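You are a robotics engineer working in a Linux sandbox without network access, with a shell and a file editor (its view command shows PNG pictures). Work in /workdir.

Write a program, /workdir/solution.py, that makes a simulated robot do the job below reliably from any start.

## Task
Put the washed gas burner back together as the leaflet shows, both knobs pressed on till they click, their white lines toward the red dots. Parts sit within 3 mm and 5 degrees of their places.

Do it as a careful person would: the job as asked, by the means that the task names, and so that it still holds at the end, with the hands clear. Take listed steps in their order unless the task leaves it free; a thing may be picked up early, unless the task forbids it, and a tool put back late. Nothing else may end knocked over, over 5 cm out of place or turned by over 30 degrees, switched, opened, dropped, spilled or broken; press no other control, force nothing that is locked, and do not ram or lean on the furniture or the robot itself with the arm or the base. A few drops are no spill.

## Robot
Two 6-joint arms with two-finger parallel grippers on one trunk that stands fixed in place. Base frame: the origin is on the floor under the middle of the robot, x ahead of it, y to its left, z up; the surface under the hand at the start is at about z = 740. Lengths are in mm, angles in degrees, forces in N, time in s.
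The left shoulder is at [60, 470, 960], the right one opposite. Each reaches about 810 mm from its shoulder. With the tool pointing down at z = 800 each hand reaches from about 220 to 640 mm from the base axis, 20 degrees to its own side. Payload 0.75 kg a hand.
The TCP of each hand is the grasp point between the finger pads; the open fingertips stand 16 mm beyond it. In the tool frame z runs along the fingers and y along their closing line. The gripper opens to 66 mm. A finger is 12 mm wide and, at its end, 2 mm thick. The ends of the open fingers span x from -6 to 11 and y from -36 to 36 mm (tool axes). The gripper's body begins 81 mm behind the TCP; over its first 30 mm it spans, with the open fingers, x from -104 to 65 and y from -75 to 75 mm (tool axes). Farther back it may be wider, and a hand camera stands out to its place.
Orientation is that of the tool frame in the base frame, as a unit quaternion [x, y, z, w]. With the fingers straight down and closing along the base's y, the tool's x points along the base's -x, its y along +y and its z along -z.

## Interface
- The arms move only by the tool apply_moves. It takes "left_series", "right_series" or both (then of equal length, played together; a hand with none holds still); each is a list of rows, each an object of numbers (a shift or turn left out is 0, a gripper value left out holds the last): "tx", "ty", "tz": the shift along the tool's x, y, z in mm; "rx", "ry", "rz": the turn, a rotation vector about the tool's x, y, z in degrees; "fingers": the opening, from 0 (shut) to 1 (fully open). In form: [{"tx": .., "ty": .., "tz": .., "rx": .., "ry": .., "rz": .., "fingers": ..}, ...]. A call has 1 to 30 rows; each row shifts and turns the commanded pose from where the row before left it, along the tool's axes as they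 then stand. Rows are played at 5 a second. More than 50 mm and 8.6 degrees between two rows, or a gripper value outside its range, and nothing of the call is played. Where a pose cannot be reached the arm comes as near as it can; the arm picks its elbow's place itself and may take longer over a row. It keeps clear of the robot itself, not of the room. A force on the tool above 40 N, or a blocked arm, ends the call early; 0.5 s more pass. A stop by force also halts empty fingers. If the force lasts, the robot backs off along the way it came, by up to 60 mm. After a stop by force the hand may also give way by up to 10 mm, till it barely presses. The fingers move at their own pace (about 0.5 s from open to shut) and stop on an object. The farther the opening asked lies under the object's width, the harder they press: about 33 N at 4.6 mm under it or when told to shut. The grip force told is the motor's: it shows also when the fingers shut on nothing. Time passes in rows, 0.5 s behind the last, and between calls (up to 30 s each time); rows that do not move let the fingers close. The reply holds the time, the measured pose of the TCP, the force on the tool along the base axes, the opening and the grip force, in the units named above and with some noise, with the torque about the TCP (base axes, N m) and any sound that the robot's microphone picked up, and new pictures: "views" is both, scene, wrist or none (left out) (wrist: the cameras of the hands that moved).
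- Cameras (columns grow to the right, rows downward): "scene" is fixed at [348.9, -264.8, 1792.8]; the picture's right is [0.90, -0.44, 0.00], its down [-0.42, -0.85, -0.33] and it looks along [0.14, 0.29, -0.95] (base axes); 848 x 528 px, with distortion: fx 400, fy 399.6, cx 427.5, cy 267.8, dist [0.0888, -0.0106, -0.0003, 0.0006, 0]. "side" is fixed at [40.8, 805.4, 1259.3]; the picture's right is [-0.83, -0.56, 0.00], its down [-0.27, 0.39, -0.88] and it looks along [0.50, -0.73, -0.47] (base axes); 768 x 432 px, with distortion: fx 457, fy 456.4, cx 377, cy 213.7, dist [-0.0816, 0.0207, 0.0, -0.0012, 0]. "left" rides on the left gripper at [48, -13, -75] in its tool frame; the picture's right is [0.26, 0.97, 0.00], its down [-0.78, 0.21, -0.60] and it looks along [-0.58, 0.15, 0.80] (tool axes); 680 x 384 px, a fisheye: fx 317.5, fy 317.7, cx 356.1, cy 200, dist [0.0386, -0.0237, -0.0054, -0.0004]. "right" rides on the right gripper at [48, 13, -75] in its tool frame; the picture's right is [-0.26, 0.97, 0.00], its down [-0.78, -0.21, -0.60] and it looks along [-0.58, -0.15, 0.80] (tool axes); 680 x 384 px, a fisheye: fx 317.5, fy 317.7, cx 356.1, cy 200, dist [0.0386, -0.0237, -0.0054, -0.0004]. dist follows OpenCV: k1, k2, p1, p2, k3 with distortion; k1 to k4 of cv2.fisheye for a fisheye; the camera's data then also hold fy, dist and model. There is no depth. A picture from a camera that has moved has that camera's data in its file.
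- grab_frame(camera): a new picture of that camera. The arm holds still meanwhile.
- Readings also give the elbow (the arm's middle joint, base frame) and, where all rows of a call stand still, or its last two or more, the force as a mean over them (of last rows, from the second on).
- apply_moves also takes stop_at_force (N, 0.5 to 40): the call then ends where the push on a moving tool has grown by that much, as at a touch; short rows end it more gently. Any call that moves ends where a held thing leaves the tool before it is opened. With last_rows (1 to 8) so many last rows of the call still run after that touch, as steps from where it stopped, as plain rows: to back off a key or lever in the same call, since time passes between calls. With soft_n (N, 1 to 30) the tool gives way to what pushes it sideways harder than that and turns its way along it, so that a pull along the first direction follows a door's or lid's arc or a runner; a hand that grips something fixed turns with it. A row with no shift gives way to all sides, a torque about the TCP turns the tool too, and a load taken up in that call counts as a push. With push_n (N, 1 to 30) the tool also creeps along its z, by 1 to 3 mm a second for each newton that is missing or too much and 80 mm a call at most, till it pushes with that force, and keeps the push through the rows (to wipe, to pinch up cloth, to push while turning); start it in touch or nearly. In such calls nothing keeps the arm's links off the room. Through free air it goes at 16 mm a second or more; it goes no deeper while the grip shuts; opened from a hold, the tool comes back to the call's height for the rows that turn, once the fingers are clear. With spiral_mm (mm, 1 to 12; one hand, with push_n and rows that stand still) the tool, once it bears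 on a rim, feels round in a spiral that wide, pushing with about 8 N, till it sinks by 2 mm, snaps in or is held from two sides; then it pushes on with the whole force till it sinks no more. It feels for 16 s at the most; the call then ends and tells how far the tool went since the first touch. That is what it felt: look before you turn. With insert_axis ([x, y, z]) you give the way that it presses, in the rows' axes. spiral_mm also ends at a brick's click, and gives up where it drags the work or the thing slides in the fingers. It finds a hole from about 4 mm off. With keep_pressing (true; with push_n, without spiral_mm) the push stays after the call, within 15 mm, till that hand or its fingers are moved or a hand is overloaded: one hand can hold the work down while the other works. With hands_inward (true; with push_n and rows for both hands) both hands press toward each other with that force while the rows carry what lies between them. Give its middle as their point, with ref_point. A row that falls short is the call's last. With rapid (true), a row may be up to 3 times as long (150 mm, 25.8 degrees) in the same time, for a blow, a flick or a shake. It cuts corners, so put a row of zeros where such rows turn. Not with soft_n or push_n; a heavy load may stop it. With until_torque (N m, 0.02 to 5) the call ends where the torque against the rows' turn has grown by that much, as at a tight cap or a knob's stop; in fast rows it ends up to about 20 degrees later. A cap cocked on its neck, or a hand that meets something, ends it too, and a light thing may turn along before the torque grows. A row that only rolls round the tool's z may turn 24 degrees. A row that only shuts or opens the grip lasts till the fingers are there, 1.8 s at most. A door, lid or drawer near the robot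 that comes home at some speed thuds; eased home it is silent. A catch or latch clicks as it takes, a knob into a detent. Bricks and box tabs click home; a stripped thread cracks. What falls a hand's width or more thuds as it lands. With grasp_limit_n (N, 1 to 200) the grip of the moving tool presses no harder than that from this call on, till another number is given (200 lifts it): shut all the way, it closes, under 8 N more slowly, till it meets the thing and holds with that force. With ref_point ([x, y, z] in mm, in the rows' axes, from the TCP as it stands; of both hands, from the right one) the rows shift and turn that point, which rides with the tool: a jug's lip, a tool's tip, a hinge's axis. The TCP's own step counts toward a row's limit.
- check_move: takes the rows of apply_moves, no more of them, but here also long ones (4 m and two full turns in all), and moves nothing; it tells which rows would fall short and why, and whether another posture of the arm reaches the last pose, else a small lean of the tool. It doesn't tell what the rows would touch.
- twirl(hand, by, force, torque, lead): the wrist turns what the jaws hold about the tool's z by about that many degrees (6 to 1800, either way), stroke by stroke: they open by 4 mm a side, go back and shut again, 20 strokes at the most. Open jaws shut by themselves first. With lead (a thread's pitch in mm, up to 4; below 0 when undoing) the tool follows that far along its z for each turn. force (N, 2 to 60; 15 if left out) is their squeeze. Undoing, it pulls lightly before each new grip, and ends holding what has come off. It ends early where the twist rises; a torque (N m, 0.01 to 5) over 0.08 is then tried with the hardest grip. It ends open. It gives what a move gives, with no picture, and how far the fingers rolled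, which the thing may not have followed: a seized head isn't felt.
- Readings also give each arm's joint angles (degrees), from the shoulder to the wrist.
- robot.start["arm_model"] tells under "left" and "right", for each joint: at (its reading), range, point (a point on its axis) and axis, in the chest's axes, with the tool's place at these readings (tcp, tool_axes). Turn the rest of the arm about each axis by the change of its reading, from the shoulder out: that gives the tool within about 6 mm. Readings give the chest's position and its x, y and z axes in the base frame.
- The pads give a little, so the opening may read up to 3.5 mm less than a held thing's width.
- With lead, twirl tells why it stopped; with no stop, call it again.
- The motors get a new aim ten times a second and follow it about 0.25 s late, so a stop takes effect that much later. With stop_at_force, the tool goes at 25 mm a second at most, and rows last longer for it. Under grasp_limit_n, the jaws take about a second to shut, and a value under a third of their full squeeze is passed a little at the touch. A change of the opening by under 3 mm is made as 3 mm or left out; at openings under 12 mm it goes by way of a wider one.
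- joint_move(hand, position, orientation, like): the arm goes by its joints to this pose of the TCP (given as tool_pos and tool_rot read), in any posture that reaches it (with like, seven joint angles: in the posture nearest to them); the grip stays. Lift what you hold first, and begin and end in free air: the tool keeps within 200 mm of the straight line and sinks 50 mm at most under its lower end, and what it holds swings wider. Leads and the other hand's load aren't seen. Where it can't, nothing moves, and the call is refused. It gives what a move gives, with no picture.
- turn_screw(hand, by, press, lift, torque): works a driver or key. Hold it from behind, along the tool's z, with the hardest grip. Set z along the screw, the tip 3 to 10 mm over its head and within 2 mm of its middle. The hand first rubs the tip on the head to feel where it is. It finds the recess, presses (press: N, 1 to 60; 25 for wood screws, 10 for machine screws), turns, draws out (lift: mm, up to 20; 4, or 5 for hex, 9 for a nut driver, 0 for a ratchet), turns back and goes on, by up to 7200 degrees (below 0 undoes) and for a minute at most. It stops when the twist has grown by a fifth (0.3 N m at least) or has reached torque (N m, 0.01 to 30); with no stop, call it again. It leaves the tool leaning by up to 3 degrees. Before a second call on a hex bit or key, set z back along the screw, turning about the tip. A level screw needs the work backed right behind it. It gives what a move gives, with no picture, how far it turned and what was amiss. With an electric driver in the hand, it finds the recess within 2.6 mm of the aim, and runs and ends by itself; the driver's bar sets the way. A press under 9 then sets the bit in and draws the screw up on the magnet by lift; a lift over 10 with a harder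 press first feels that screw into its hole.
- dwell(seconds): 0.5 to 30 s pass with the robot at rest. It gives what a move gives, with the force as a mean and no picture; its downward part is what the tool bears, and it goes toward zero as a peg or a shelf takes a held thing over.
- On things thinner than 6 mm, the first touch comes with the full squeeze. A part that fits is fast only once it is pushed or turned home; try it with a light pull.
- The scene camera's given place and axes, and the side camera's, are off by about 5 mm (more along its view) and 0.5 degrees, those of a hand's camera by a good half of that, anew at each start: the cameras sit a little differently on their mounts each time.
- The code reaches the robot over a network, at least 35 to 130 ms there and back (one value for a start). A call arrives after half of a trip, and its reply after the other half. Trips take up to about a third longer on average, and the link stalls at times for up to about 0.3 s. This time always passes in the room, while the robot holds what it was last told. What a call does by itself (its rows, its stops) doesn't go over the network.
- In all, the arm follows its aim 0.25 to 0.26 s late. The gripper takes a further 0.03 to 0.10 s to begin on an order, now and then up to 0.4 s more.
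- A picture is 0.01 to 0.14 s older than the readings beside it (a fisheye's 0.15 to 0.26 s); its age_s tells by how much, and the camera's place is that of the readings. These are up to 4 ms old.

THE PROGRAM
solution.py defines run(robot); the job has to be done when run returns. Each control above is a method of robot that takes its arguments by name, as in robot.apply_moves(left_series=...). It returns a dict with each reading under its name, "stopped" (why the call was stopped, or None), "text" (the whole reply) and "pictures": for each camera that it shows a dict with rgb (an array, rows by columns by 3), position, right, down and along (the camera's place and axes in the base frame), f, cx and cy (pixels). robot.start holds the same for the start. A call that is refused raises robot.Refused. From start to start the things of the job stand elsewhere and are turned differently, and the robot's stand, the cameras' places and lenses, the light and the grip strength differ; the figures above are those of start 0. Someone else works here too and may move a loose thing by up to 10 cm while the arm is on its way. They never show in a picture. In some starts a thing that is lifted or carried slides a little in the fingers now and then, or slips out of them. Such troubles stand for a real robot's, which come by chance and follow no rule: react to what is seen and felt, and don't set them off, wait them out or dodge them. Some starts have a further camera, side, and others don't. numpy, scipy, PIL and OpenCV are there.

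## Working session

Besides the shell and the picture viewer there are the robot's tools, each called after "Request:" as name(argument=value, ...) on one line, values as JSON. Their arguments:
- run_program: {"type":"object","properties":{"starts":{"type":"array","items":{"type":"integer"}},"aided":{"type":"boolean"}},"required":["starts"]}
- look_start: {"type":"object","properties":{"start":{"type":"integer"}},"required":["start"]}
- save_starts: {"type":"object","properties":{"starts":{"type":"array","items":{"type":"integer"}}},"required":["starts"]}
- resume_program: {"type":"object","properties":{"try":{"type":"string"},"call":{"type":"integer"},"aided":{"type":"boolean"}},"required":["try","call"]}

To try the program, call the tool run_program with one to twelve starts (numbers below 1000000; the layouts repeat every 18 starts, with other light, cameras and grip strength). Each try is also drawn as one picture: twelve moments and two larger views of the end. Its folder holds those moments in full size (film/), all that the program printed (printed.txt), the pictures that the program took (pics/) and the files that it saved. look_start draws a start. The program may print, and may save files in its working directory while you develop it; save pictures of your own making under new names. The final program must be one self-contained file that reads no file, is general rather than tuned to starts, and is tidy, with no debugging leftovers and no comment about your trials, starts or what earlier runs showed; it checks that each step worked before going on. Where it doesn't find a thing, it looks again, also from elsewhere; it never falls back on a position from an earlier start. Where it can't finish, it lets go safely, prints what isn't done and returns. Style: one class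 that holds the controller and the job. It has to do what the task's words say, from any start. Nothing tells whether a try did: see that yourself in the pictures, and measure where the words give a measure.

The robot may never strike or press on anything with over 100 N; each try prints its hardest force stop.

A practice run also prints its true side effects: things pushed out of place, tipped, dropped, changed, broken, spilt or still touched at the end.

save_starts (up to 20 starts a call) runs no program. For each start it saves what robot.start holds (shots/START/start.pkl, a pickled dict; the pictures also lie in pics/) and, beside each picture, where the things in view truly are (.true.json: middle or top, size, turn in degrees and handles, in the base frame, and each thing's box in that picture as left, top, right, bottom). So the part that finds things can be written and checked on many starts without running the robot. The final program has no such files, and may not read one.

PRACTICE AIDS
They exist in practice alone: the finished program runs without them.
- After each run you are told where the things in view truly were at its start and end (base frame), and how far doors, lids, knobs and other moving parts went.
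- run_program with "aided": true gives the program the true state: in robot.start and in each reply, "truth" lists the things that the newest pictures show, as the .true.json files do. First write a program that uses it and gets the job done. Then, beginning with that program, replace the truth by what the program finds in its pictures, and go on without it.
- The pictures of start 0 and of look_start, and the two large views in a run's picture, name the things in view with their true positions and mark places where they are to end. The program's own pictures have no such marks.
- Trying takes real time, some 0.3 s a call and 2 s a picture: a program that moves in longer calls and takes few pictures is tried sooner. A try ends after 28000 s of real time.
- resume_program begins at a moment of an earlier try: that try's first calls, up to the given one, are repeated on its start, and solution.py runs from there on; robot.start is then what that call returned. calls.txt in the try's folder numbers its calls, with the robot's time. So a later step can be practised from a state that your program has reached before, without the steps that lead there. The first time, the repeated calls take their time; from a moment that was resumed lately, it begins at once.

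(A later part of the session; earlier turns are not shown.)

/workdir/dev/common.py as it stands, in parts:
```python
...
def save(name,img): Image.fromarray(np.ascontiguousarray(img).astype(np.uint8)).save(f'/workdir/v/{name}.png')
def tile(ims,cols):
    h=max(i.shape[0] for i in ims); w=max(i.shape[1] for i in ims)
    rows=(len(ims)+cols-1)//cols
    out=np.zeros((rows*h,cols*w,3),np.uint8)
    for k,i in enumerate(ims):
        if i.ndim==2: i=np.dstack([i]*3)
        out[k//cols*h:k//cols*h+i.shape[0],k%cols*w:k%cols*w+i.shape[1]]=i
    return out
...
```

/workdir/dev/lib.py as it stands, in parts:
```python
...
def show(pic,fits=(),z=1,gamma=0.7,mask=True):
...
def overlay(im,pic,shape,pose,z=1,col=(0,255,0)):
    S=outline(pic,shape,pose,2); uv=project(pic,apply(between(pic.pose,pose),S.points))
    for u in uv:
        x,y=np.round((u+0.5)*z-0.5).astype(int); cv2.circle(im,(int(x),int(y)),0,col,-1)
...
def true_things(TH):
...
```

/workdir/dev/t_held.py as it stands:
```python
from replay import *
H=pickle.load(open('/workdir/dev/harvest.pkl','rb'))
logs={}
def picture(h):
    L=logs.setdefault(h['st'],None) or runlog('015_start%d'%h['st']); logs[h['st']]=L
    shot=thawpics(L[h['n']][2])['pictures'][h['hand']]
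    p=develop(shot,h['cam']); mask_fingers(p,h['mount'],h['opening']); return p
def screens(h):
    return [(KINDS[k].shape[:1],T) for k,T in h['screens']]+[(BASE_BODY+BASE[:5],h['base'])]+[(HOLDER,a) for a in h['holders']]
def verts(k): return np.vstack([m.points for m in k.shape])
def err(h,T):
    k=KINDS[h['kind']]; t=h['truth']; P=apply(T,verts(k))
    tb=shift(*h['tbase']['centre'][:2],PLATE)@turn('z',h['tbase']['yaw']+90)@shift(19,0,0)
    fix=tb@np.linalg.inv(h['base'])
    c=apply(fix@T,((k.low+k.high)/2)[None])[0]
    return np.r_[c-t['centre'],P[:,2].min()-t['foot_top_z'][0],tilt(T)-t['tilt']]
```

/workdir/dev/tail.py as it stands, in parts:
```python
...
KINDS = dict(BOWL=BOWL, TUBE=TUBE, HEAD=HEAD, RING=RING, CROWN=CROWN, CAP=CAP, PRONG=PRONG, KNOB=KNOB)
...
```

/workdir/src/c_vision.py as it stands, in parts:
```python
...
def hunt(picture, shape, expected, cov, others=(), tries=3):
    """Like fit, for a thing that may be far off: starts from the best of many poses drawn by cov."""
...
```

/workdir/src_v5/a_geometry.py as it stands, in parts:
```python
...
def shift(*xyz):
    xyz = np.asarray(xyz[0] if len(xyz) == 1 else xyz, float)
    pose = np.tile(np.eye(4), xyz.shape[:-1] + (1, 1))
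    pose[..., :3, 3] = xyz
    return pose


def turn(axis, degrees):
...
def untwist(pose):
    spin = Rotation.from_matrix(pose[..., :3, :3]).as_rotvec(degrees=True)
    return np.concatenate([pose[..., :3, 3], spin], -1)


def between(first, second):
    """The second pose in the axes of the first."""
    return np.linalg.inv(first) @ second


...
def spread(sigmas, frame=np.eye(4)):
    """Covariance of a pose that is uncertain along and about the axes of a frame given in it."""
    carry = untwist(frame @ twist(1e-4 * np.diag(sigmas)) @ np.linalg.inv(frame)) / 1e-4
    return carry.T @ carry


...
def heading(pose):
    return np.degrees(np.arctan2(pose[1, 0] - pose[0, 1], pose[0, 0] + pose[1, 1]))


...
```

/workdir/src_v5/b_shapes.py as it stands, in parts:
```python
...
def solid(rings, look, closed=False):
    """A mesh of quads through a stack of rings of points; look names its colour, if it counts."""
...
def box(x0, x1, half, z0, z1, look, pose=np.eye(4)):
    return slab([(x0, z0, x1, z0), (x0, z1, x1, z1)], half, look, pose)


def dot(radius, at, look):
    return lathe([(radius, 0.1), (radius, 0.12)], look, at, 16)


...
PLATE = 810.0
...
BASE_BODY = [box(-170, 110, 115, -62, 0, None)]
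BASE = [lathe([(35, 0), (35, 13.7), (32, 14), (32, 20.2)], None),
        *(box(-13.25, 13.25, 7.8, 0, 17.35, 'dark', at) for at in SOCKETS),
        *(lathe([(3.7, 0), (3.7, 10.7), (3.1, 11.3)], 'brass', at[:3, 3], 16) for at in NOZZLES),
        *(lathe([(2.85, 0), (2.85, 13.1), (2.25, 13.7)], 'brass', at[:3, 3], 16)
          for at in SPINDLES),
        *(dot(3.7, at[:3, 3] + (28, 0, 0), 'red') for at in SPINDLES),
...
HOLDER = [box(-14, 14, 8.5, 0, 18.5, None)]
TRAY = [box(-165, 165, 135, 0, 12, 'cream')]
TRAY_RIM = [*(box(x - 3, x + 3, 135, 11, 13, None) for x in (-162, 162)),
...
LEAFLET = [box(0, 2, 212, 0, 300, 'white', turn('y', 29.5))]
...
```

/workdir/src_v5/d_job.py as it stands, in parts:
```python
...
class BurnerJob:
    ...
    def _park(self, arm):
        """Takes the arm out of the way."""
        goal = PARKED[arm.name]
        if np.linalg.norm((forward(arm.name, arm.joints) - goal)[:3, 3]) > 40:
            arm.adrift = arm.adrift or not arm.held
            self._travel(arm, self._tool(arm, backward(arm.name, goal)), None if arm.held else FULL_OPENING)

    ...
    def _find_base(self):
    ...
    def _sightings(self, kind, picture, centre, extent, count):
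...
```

```bash
cd /workdir; dev/x <<'E'
# merits of true and false sightings in scene pictures with the arms parked
for st in (0,2,5,7,9,12):
    J,M=job('015_start%d'%st,verbose=False)
    J.state[24:]=500,0,PLATE,0
    for arm in J.arms: J._park(arm)
    p=J._find_base(); B,TH=true_things(M.L[0][2]['truth'])
    out=[]; t0=time.time()
    for n,k in KINDS.items():
        t=time.time()
        pl=J._sightings(k,p,(520,J.state[25]),(270,560),7)
        T=[a for kk,a in TH if kk is k]
        s=' '.join(('%.2f'%m if min(np.linalg.norm((a-q)[:2,3]) for a in T)<15 else '[%.2f %d,%d]'%(m,q[0,3],q[1,3])) for m,q in pl[:len(T)+2])
        print(st,n,s,'%.1fs'%(time.time()-t))
    print([np.r_[t[:2,3],heading(t)] for t in J.trays],[(t['name'],t['centre'][:2],t['yaw'],t['size']) for t in M.L[0][2]['truth'] if 'tray' in t['name']])
E
```

```text
0 BOWL 1.00 [0.26 415,470] [0.24 385,416] 0.1s
0 TUBE 1.00 0.98 [0.78 505,-270] [0.72 520,-273] 0.1s
0 HEAD 0.99 [0.52 625,248] [0.51 667,194] 1.1s
0 RING 1.00 [0.18 517,-234] [0.18 460,-273] 0.1s
0 CROWN 0.99 [0.37 424,-225] [0.34 439,-231] 0.1s
0 CAP 1.00 [0.94 454,431] [0.83 367,452] 0.1s
0 PRONG 1.00 1.00 0.99 0.99 [0.70 283,-159] [0.65 280,-120] 0.5s
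0 KNOB 0.93 0.91 [0.80 397,-306] [0.70 649,-204] 1.9s
[array([500.18, 362.33,   1.72]), array([ 521.05, -249.59,   -0.39])] [('cream prong tray', [523.0, -261.0], -90.0, [270.0, 330.0, 22.0]), ('cream bowl tray', [501.0, 352.0], -88.0, [270.0, 330.0, 13.0])]
2 BOWL [0.94 619,197] [0.24 679,284] [0.21 556,-267] 0.2s
2 TUBE [0.97 592,320] [0.91 631,344] [0.61 457,-261] [0.61 406,-327] 0.1s
2 HEAD [0.96 436,143] [0.45 787,-180] [0.45 781,-15] 1.3s
2 RING [1.00 433,-297] [0.15 355,-306] [0.12 634,308] 0.1s
2 CROWN [0.99 538,-447] [0.26 586,332] [0.26 616,335] 0.1s
2 CAP [1.00 550,-321] [0.70 412,296] [0.69 508,296] 0.1s
2 PRONG [0.91 658,-312] [0.84 319,302] [0.82 598,-411] [0.81 661,-411] [0.80 598,-312] [0.71 322,347] 0.7s
2 KNOB [0.99 415,302] [0.91 511,299] [0.72 553,-324] [0.61 679,-318] 2.2s
[array([554.78, 222.16,   2.48]), array([ 545.96, -351.46,   -0.26])] []
5 BOWL [0.96 571,267] [0.23 427,414] [0.22 751,45] 0.2s
5 TUBE [1.00 637,390] [1.00 556,369] [0.60 463,-260] [0.59 409,-281] 0.1s
5 HEAD [1.00 397,234] [0.51 769,102] [0.50 784,-11] 1.3s
5 RING [1.00 427,-245] [0.16 598,381] [0.14 358,-287] 0.1s
5 CROWN [0.99 517,-371] [0.33 400,-263] [0.31 451,-221] 0.1s
5 CAP [0.99 364,-356] [0.70 469,372] [0.69 790,-182] 0.1s
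5 PRONG 0.86 [0.84 571,-233] 0.84 0.82 [0.61 607,216] [0.61 334,279] 0.7s
5 KNOB [0.97 406,363] [0.91 469,375] [0.72 364,-362] [0.66 757,-17] 2.3s
[array([510.1 , 298.86,  -0.98]), array([ 515.45, -270.99,   -0.21])] [('cream prong tray', [500.0, -280.0], -90.0, [270.0, 330.0, 22.0]), ('cream bowl tray', [496.0, 287.0], -91.0, [270.0, 330.0, 13.0])]
7 BOWL 0.98 [0.24 337,-295] [0.22 430,412] 0.2s
7 TUBE 0.99 0.97 [0.65 400,-139] [0.65 460,-82] 0.1s
7 HEAD 0.99 [0.52 358,289] [0.46 745,121] 1.2s
7 RING 1.00 [0.15 409,-28] [0.13 484,-166] 0.1s
7 CROWN 0.99 [0.33 394,-115] [0.31 454,-91] 0.1s
7 CAP 1.00 [0.73 751,-43] [0.64 340,466] 0.1s
7 PRONG 0.81 0.79 0.76 0.76 [0.58 547,313] [0.51 559,349] 0.7s
7 KNOB 0.91 0.90 [0.77 364,-247] [0.67 754,-49] 2.3s
[array([461.23, 394.82,   1.65]), array([ 473.7 , -192.26,   -1.32])] [('cream bowl tray', [459.0, 405.0], -88.0, [270.0, 330.0, 13.0]), ('cream prong tray', [469.0, -179.0], -91.0, [270.0, 330.0, 22.0])]
9 BOWL [0.97 511,206] [0.23 691,56] [0.23 739,-15] 0.1s
9 TUBE [0.90 442,311] 0.82 [0.82 589,-132] [0.69 454,-321] 0.1s
9 HEAD [1.00 346,182] [0.51 754,-48] [0.48 553,56] 1.2s
9 RING [0.99 340,-324] [0.12 505,83] [0.12 406,-375] 0.1s
9 CROWN 0.96 [0.32 736,26] [0.32 763,137] 0.1s
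9 CAP 0.99 [0.71 679,-159] [0.68 394,314] 0.1s
9 PRONG 0.95 0.92 0.90 0.84 [0.64 571,179] [0.54 715,89] 0.6s
9 KNOB [0.97 394,317] [0.92 340,317] [0.79 349,-447] [0.65 691,0] 2.1s
[array([452.77, 235.05,  -1.46]), array([ 448.85, -385.03,   -2.63])] [('cream bowl tray', [453.0, 256.0], -92.0, [270.0, 330.0, 13.0]), ('cream prong tray', [447.0, -370.0], -93.0, [270.0, 330.0, 22.0])]
12 BOWL 0.99 [0.28 436,295] [0.27 352,-301] 0.1s
12 TUBE 1.00 0.98 [0.62 439,-199] [0.57 433,-229] 0.1s
12 HEAD 0.90 [0.52 709,-43] [0.48 730,115] 1.1s
12 RING 0.64 [0.16 469,-226] [0.15 415,-247] 0.1s
12 CROWN 0.56 [0.28 409,-259] [0.26 346,442] 0.1s
12 CAP [0.82 442,490] [0.75 298,448] [0.66 382,-244] 0.1s
12 PRONG 0.85 0.84 0.82 0.79 [0.58 781,-67] [0.55 691,-46] 0.6s
12 KNOB 0.99 0.94 [0.80 517,-25] [0.68 535,-202] 2.0s
[array([437.45, 403.16,   0.49]), array([ 447.25, -215.28,   -1.28])] [('cream bowl tray', [444.0, 403.0], -89.0, [270.0, 330.0, 13.0]), ('cream prong tray', [458.0, -185.0], -90.0, [270.0, 330.0, 22.0])]
```

```bash
cd /workdir; dev/x <<'E'
ims=[]
for st in (12,2):
    J,M=job('015_start%d'%st,verbose=False)
    J.state[24:]=500,0,PLATE,0
    for arm in J.arms: J._park(arm)
    p=J._find_base()
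    im=show(p,z=2,mask=False)
    for t in J.trays: overlay(im,p,TRAY,t,2,(255,0,0))
    overlay(im,p,LEAFLET,J.leaflet,2,(255,0,0)); overlay(im,p,BASE,J.base,2)
    ims.append(im[100:1056,400:1400])
save('f',tile(ims,2))
E
```

```text
(no output)
```

View /workdir/v/f.png

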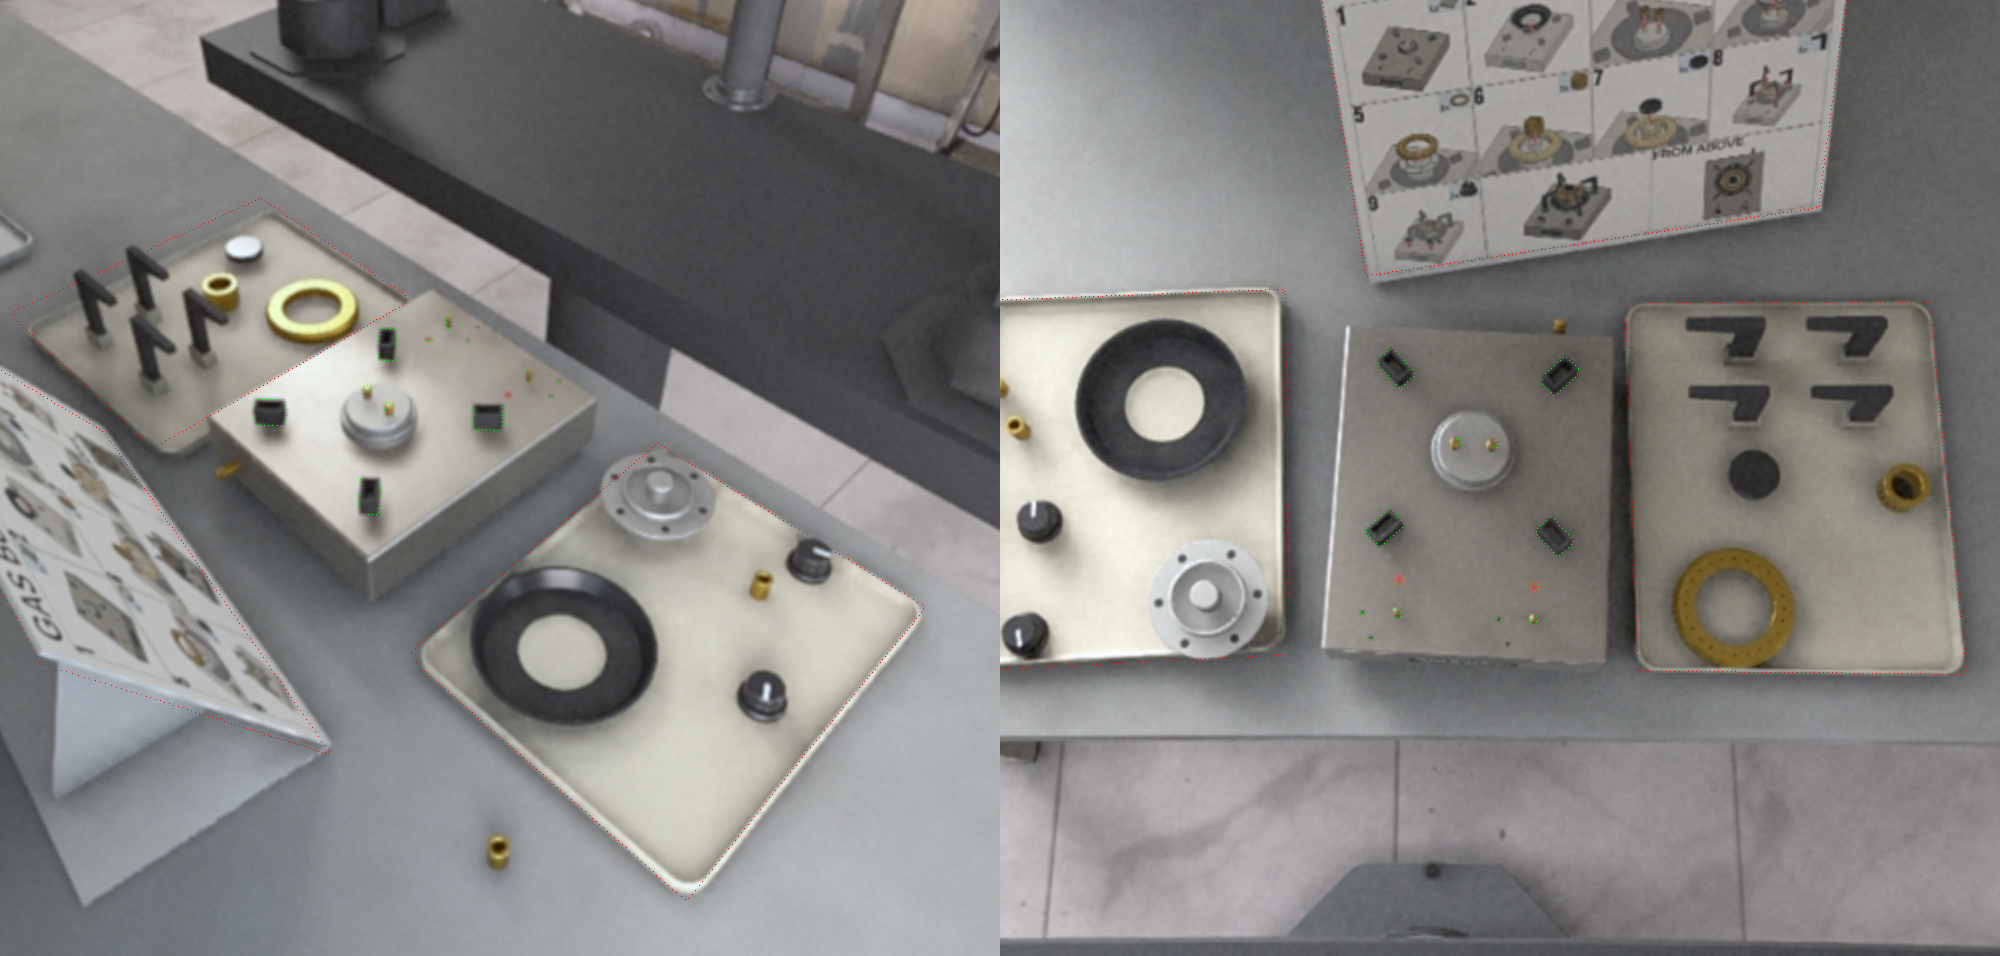

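```bash
cd /workdir; dev/x <<'E'
from t_held import *
ims=[]
for h in H:
    if not h['held'] and h['kind']=='TUBE' and h['st'] in (0,9): print(h['st'],h['n'],h['pose'][:3,3])
for h in H:
    if not h['held'] and (h['st'],h['n']) in ((9,110),(9,108),(0,109),(0,107),(9,109),(9,107),(0,108),(9,111),(0,110)):
        p=picture(h); t=h['trays'][0]
        r=hunt(p,TRAY,t,spread([8,8,0.3,0.1,0.1,1.5]),[(BASE_BODY,h['base'])])
        print(h['st'],h['n'],r.quality,r.count,untwist(between(t,r.pose)))
        im=show(p,[r],z=2); overlay(im,p,TRAY,t,2,(255,0,0)); ims.append(im)
save('f',tile(ims[:4],2))
E
```

```text
0 79 [442.49 365.12 744.17]
0 82 [441.91 366.56 744.09]
0 106 [545.13  46.76 831.22]
0 109 [587.48 471.8  744.17]
0 111 [586.54 471.16 744.17]
0 134 [544.23  78.85 830.93]
9 80 [443.48 328.32 744.16]
9 82 [442.6  327.98 744.05]
9 103 [460.44 -68.87 830.75]
9 106 [541.77 106.   740.12]
9 109 [542.95 104.64 740.19]
0 109 0.8679245283018868 106 [ 0.79 -0.56 -0.1  -0.01 -0.02 -0.06]
9 109 0.3275862068965517 232 [-1.35 -0.3  -0.01 -0.    0.    0.17]
```

View /workdir/v/f.png

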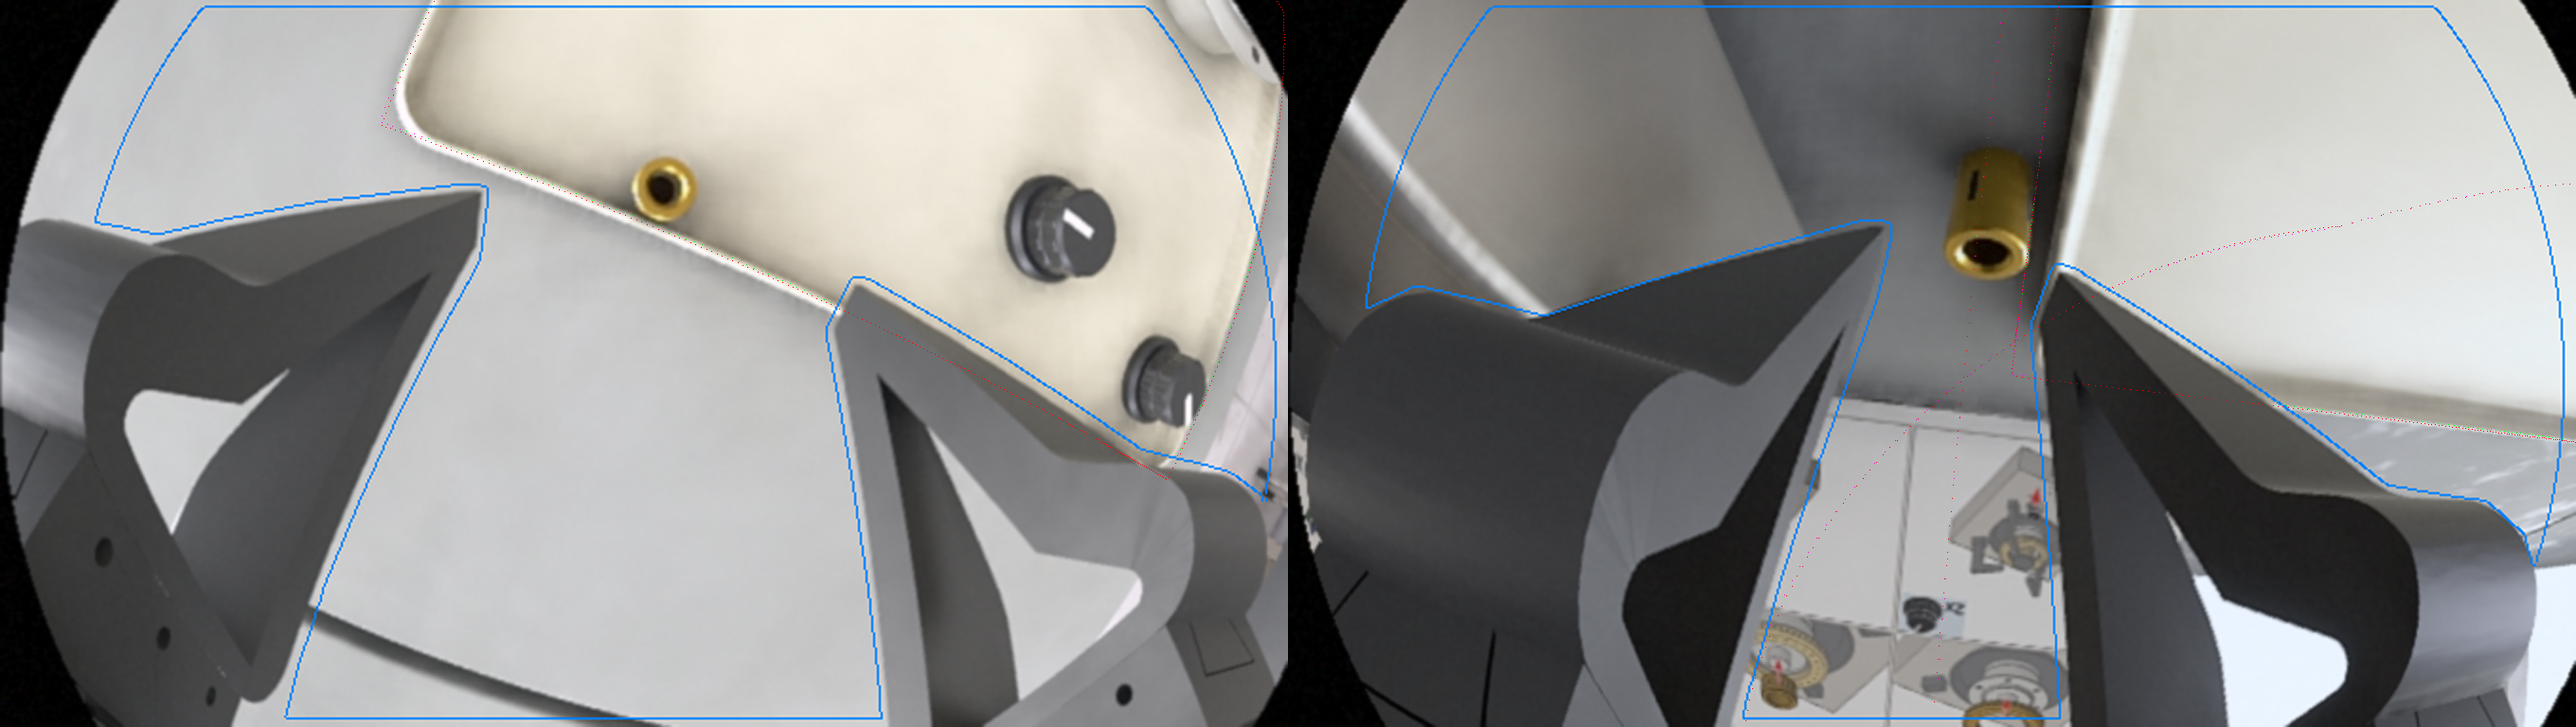

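```bash
cd /workdir; python - <<'E'
p='/workdir/src/b_shapes.py'; s=open(p).read()
s=s.replace('''def dot(radius''','''def basin(profile, half_x, half_y, look):
    """A solid with rounded corners; its profile (radius of the corners, height) runs upward."""
    angles = np.radians([90 * side + angle for side in range(4)
                         for angle in (*np.zeros(7), 22.5, 45, 67.5)])
    corners = np.array([(1, -1), (1, 1), (-1, 1), (-1, -1), (1, -1)]) * (half_x, half_y)
    shares = np.minimum(np.arange(10) / 6, 1)[:, None]
    spine = np.vstack([a + shares * (b - a) for a, b in zip(corners, corners[1:])])
    outward = np.stack([np.cos(angles), np.sin(angles)], -1)
    rings = [np.c_[spine + radius * outward, np.full(40, z)] for radius, z in profile]
    return solid(np.array([rings[0] * (1e-3, 1e-3, 1), *rings, rings[-1] * (1e-3, 1e-3, 1)]), look)


def dot(radius''')
s=s.replace("TRAY = [box(-165, 165, 135, 0, 12, 'cream')]","TRAY = [basin([(10, 0), (16, 9), (16, 11), (15, 12)], 149, 119, 'cream')]")
open(p,'w').write(s)
E
dev/x <<'E'
from t_held import *
ims=[]; last=None
for h in H:
    if h['held'] or h['st']==2: continue
    d=np.linalg.norm(h['cam'][:3,3]-h['pose'][:3,3])
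    if d<150 or h['pose'][2,3]>780: continue
    p=picture(h); k=int(np.argmin([np.linalg.norm((t-h['pose'])[:2,3]) for t in h['trays']])); t=h['trays'][k]
    L=logs[h['st']]; tr=[u for u in L[0][2]['truth'] if 'tray' in u['name']]; tr=min(tr,key=lambda u:np.linalg.norm(u['centre'][:2]-t[:2,3]))
    tb=shift(*h['tbase']['centre'][:2],PLATE)@turn('z',h['tbase']['yaw']+90)@shift(19,0,0)
    tt=[u for u in L[0][2]['truth'] if NAMES.get(u['name']) is KINDS[h['kind']]]
    T=shift((h['base']-tb)[:3,3])@shift(*tr['centre'][:2],740)@turn('z',tr['yaw']+90)
    t0=time.time()
    r=hunt(p,TRAY,t,spread([12,12,0.3,0.1,0.1,1.5]),[(BASE_BODY,h['base'])])
    print(h['st'],h['n'],h['kind'],'%.2f'%r.quality,r.count,'before',untwist(between(T,t))[[0,1,5]],'after',untwist(between(T,r.pose))[[0,1,5]],'sd',np.sqrt(np.diag(r.cov))[[0,1,5]],'%.1fs'%(time.time()-t0))
    if (h['st'],h['n']) in ((9,106),(0,109),(12,215),(12,165)):
        im=show(p,[r],z=2); overlay(im,p,TRAY,t,2,(255,0,0)); ims.append(im)
save('f',tile(ims[:4],2))
E
```

```text
0 48 BOWL 0.87 232 before [ 3.69 -0.62 -0.86] after [ 2.98 -0.1  -0.72] sd [0.18 0.21 0.11] 0.2s
0 51 BOWL 0.97 118 before [ 3.69 -0.62 -0.86] after [ 6.13 -1.05 -0.84] sd [0.37 0.24 0.14] 0.1s
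0 79 TUBE 0.95 173 before [ 3.62 -0.68 -0.86] after [ 3.77 -0.49 -1.02] sd [0.37 0.22 0.1 ] 0.1s
0 109 TUBE 0.77 136 before [ 3.54 -0.68 -0.86] after [ 2.5  -1.22 -0.96] sd [0.33 0.28 0.12] 0.1s
0 136 HEAD 0.84 232 before [ 3.41 -0.61 -0.86] after [ 6.31  3.81 -0.58] sd [0.2  0.14 0.07] 0.1s
0 138 HEAD 0.73 153 before [ 3.41 -0.61 -0.86] after [  6.78 -11.47  -0.76] sd [0.34 0.38 0.12] 0.1s
0 174 RING 0.86 177 before [-4.81  1.58 -0.92] after [-2.84  0.46 -0.83] sd [0.22 0.19 0.1 ] 0.1s
0 205 CROWN 0.94 188 before [-5.09  1.45 -0.92] after [-2.7  -0.5  -0.88] sd [0.28 0.15 0.1 ] 0.1s
0 235 CAP 1.00 178 before [-5.09  1.45 -0.92] after [-0.15  0.81 -0.89] sd [0.15 0.19 0.08] 0.1s
0 264 PRONG 0.83 178 before [-5.02  1.52 -0.92] after [-3.67  1.18 -0.98] sd [0.38 0.3  0.14] 0.1s
0 266 PRONG 0.49 275 before [-5.02  1.52 -0.92] after [-8.15  2.3  -1.04] sd [0.68 0.53 0.26] 0.2s
0 285 PRONG 0.74 171 before [-5.09  1.52 -0.92] after [-3.61  1.98 -1.26] sd [0.65 0.34 0.2 ] 0.1s
0 287 PRONG 0.79 136 before [-5.09  1.52 -0.92] after [-3.5   1.93 -1.16] sd [0.35 0.53 0.22] 0.1s
0 321 PRONG 0.88 151 before [-5.1   1.52 -0.92] after [-5.86  1.14 -1.14] sd [0.35 0.34 0.15] 0.1s
0 324 PRONG 0.92 159 before [-5.1   1.52 -0.92] after [-5.6  -0.42 -0.94] sd [0.18 0.26 0.12] 0.1s
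5 53 BOWL 0.94 210 before [ 3.93  1.97 -0.43] after [ 1.25  1.17 -0.48] sd [0.27 0.16 0.08] 0.2s
5 55 BOWL 0.83 114 before [ 3.93  1.97 -0.43] after [-0.6  -0.27 -0.9 ] sd [0.93 0.31 0.2 ] 0.1s
7 46 BOWL 0.91 175 before [-5.35 -2.73  0.33] after [-3.69 -0.16  0.35] sd [0.25 0.24 0.1 ] 0.1s
7 48 BOWL 0.99 123 before [-5.35 -2.73  0.33] after [-4.23 -1.72  0.06] sd [0.37 0.28 0.19] 0.1s
7 75 TUBE 1.00 158 before [-5.33 -2.74  0.33] after [-3.84 -2.32  0.35] sd [0.36 0.32 0.08] 0.1s
7 101 TUBE 1.00 161 before [-5.4  -2.71  0.33] after [-3.6  -2.3   0.31] sd [0.56 0.27 0.06] 0.1s
7 128 HEAD 0.94 243 before [-5.38 -2.72  0.33] after [-2.27 -0.88  0.27] sd [0.16 0.14 0.07] 0.1s
7 130 HEAD 0.98 197 before [-5.38 -2.72  0.33] after [-1.69 -0.42  0.24] sd [0.14 0.2  0.08] 0.1s
7 170 RING 0.97 195 before [ 5.15 -3.18  0.1 ] after [ 4.97 -1.15  0.2 ] sd [0.34 0.29 0.06] 0.1s
9 50 BOWL 0.93 214 before [ 0.59 -5.38  0.33] after [-0.09 -1.71  0.42] sd [0.26 0.15 0.08] 0.2s
9 53 BOWL 0.97 133 before [ 0.59 -5.38  0.33] after [ 1.04 -3.49  0.58] sd [0.35 0.26 0.17] 0.1s
9 80 TUBE 0.98 177 before [ 0.5  -5.34  0.33] after [ 1.21 -2.45  0.44] sd [0.33 0.13 0.07] 0.1s
9 106 TUBE 0.72 92 before [ 0.53 -5.42  0.33] after [-1.35 -3.28  1.48] sd [0.46 0.47 0.19] 0.1s
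12 46 BOWL 0.91 186 before [ 0.23 -0.74 -0.42] after [ 0.24 -0.08 -0.62] sd [0.22 0.21 0.08] 0.2s
12 48 BOWL 0.59 100 before [ 0.23 -0.74 -0.42] after [ 2.85 -1.27 -0.27] sd [0.38 0.66 0.36] 0.1s
12 75 TUBE 0.90 119 before [ 0.04 -0.63 -0.42] after [ 4.15 -0.58 -0.58] sd [0.31 0.27 0.12] 0.1s
12 101 TUBE 1.00 181 before [ 0.05 -0.64 -0.42] after [-2.57 -1.48 -0.53] sd [0.3  0.18 0.08] 0.1s
12 128 HEAD 0.87 183 before [ 0.07 -0.67 -0.42] after [ 1.62  2.16 -0.39] sd [0.2  0.19 0.08] 0.1s
12 130 HEAD 0.81 140 before [ 0.07 -0.67 -0.42] after [ 5.41  0.82 -0.24] sd [1.09 0.2  0.08] 0.1s
12 165 RING 0.92 176 before [  2.67 -31.2   -0.86] after [ 2.36  0.93 -0.28] sd [0.21 0.2  0.08] 0.1s
12 215 CROWN 0.77 203 before [  2.44 -31.02  -0.86] after [ 0.9   0.23 -0.52] sd [0.43 0.21 0.08] 0.1s
12 245 CAP 0.97 175 before [  2.11 -31.16  -0.86] after [ 1.07 -0.   -0.41] sd [0.55 0.17 0.07] 0.1s
12 270 PRONG 0.85 176 before [  2.08 -31.14  -0.86] after [ 2.08  1.14 -0.45] sd [0.54 0.24 0.15] 0.1s
12 272 PRONG 0.46 297 before [  2.08 -31.14  -0.86] after [ 3.29  0.19 -0.38] sd [0.57 0.25 0.13] 0.2s
12 299 PRONG 0.83 185 before [  2.02 -31.06  -0.86] after [ 1.5   2.11 -0.38] sd [0.38 0.27 0.14] 0.1s
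12 301 PRONG 0.72 163 before [  2.02 -31.06  -0.86] after [ 1.4   2.56 -0.38] sd [0.4  0.36 0.16] 0.1s
12 332 PRONG 0.89 153 before [  2.02 -31.06  -0.86] after [-0.61  0.02 -0.09] sd [0.37 0.33 0.15] 0.1s
12 335 PRONG 0.74 117 before [  2.02 -31.06  -0.86] after [ -0.73 -31.02  -0.01] sd [ 0.22 12.    0.23] 0.1s
12 381 PRONG 0.93 181 before [  2.06 -31.1   -0.86] after [-6.65 -2.33 -1.3 ] sd [0.27 0.36 0.11] 0.2s
12 383 PRONG 0.94 156 before [  2.06 -31.1   -0.86] after [-7.54 -2.58 -1.39] sd [0.33 0.73 0.13] 0.1s
```

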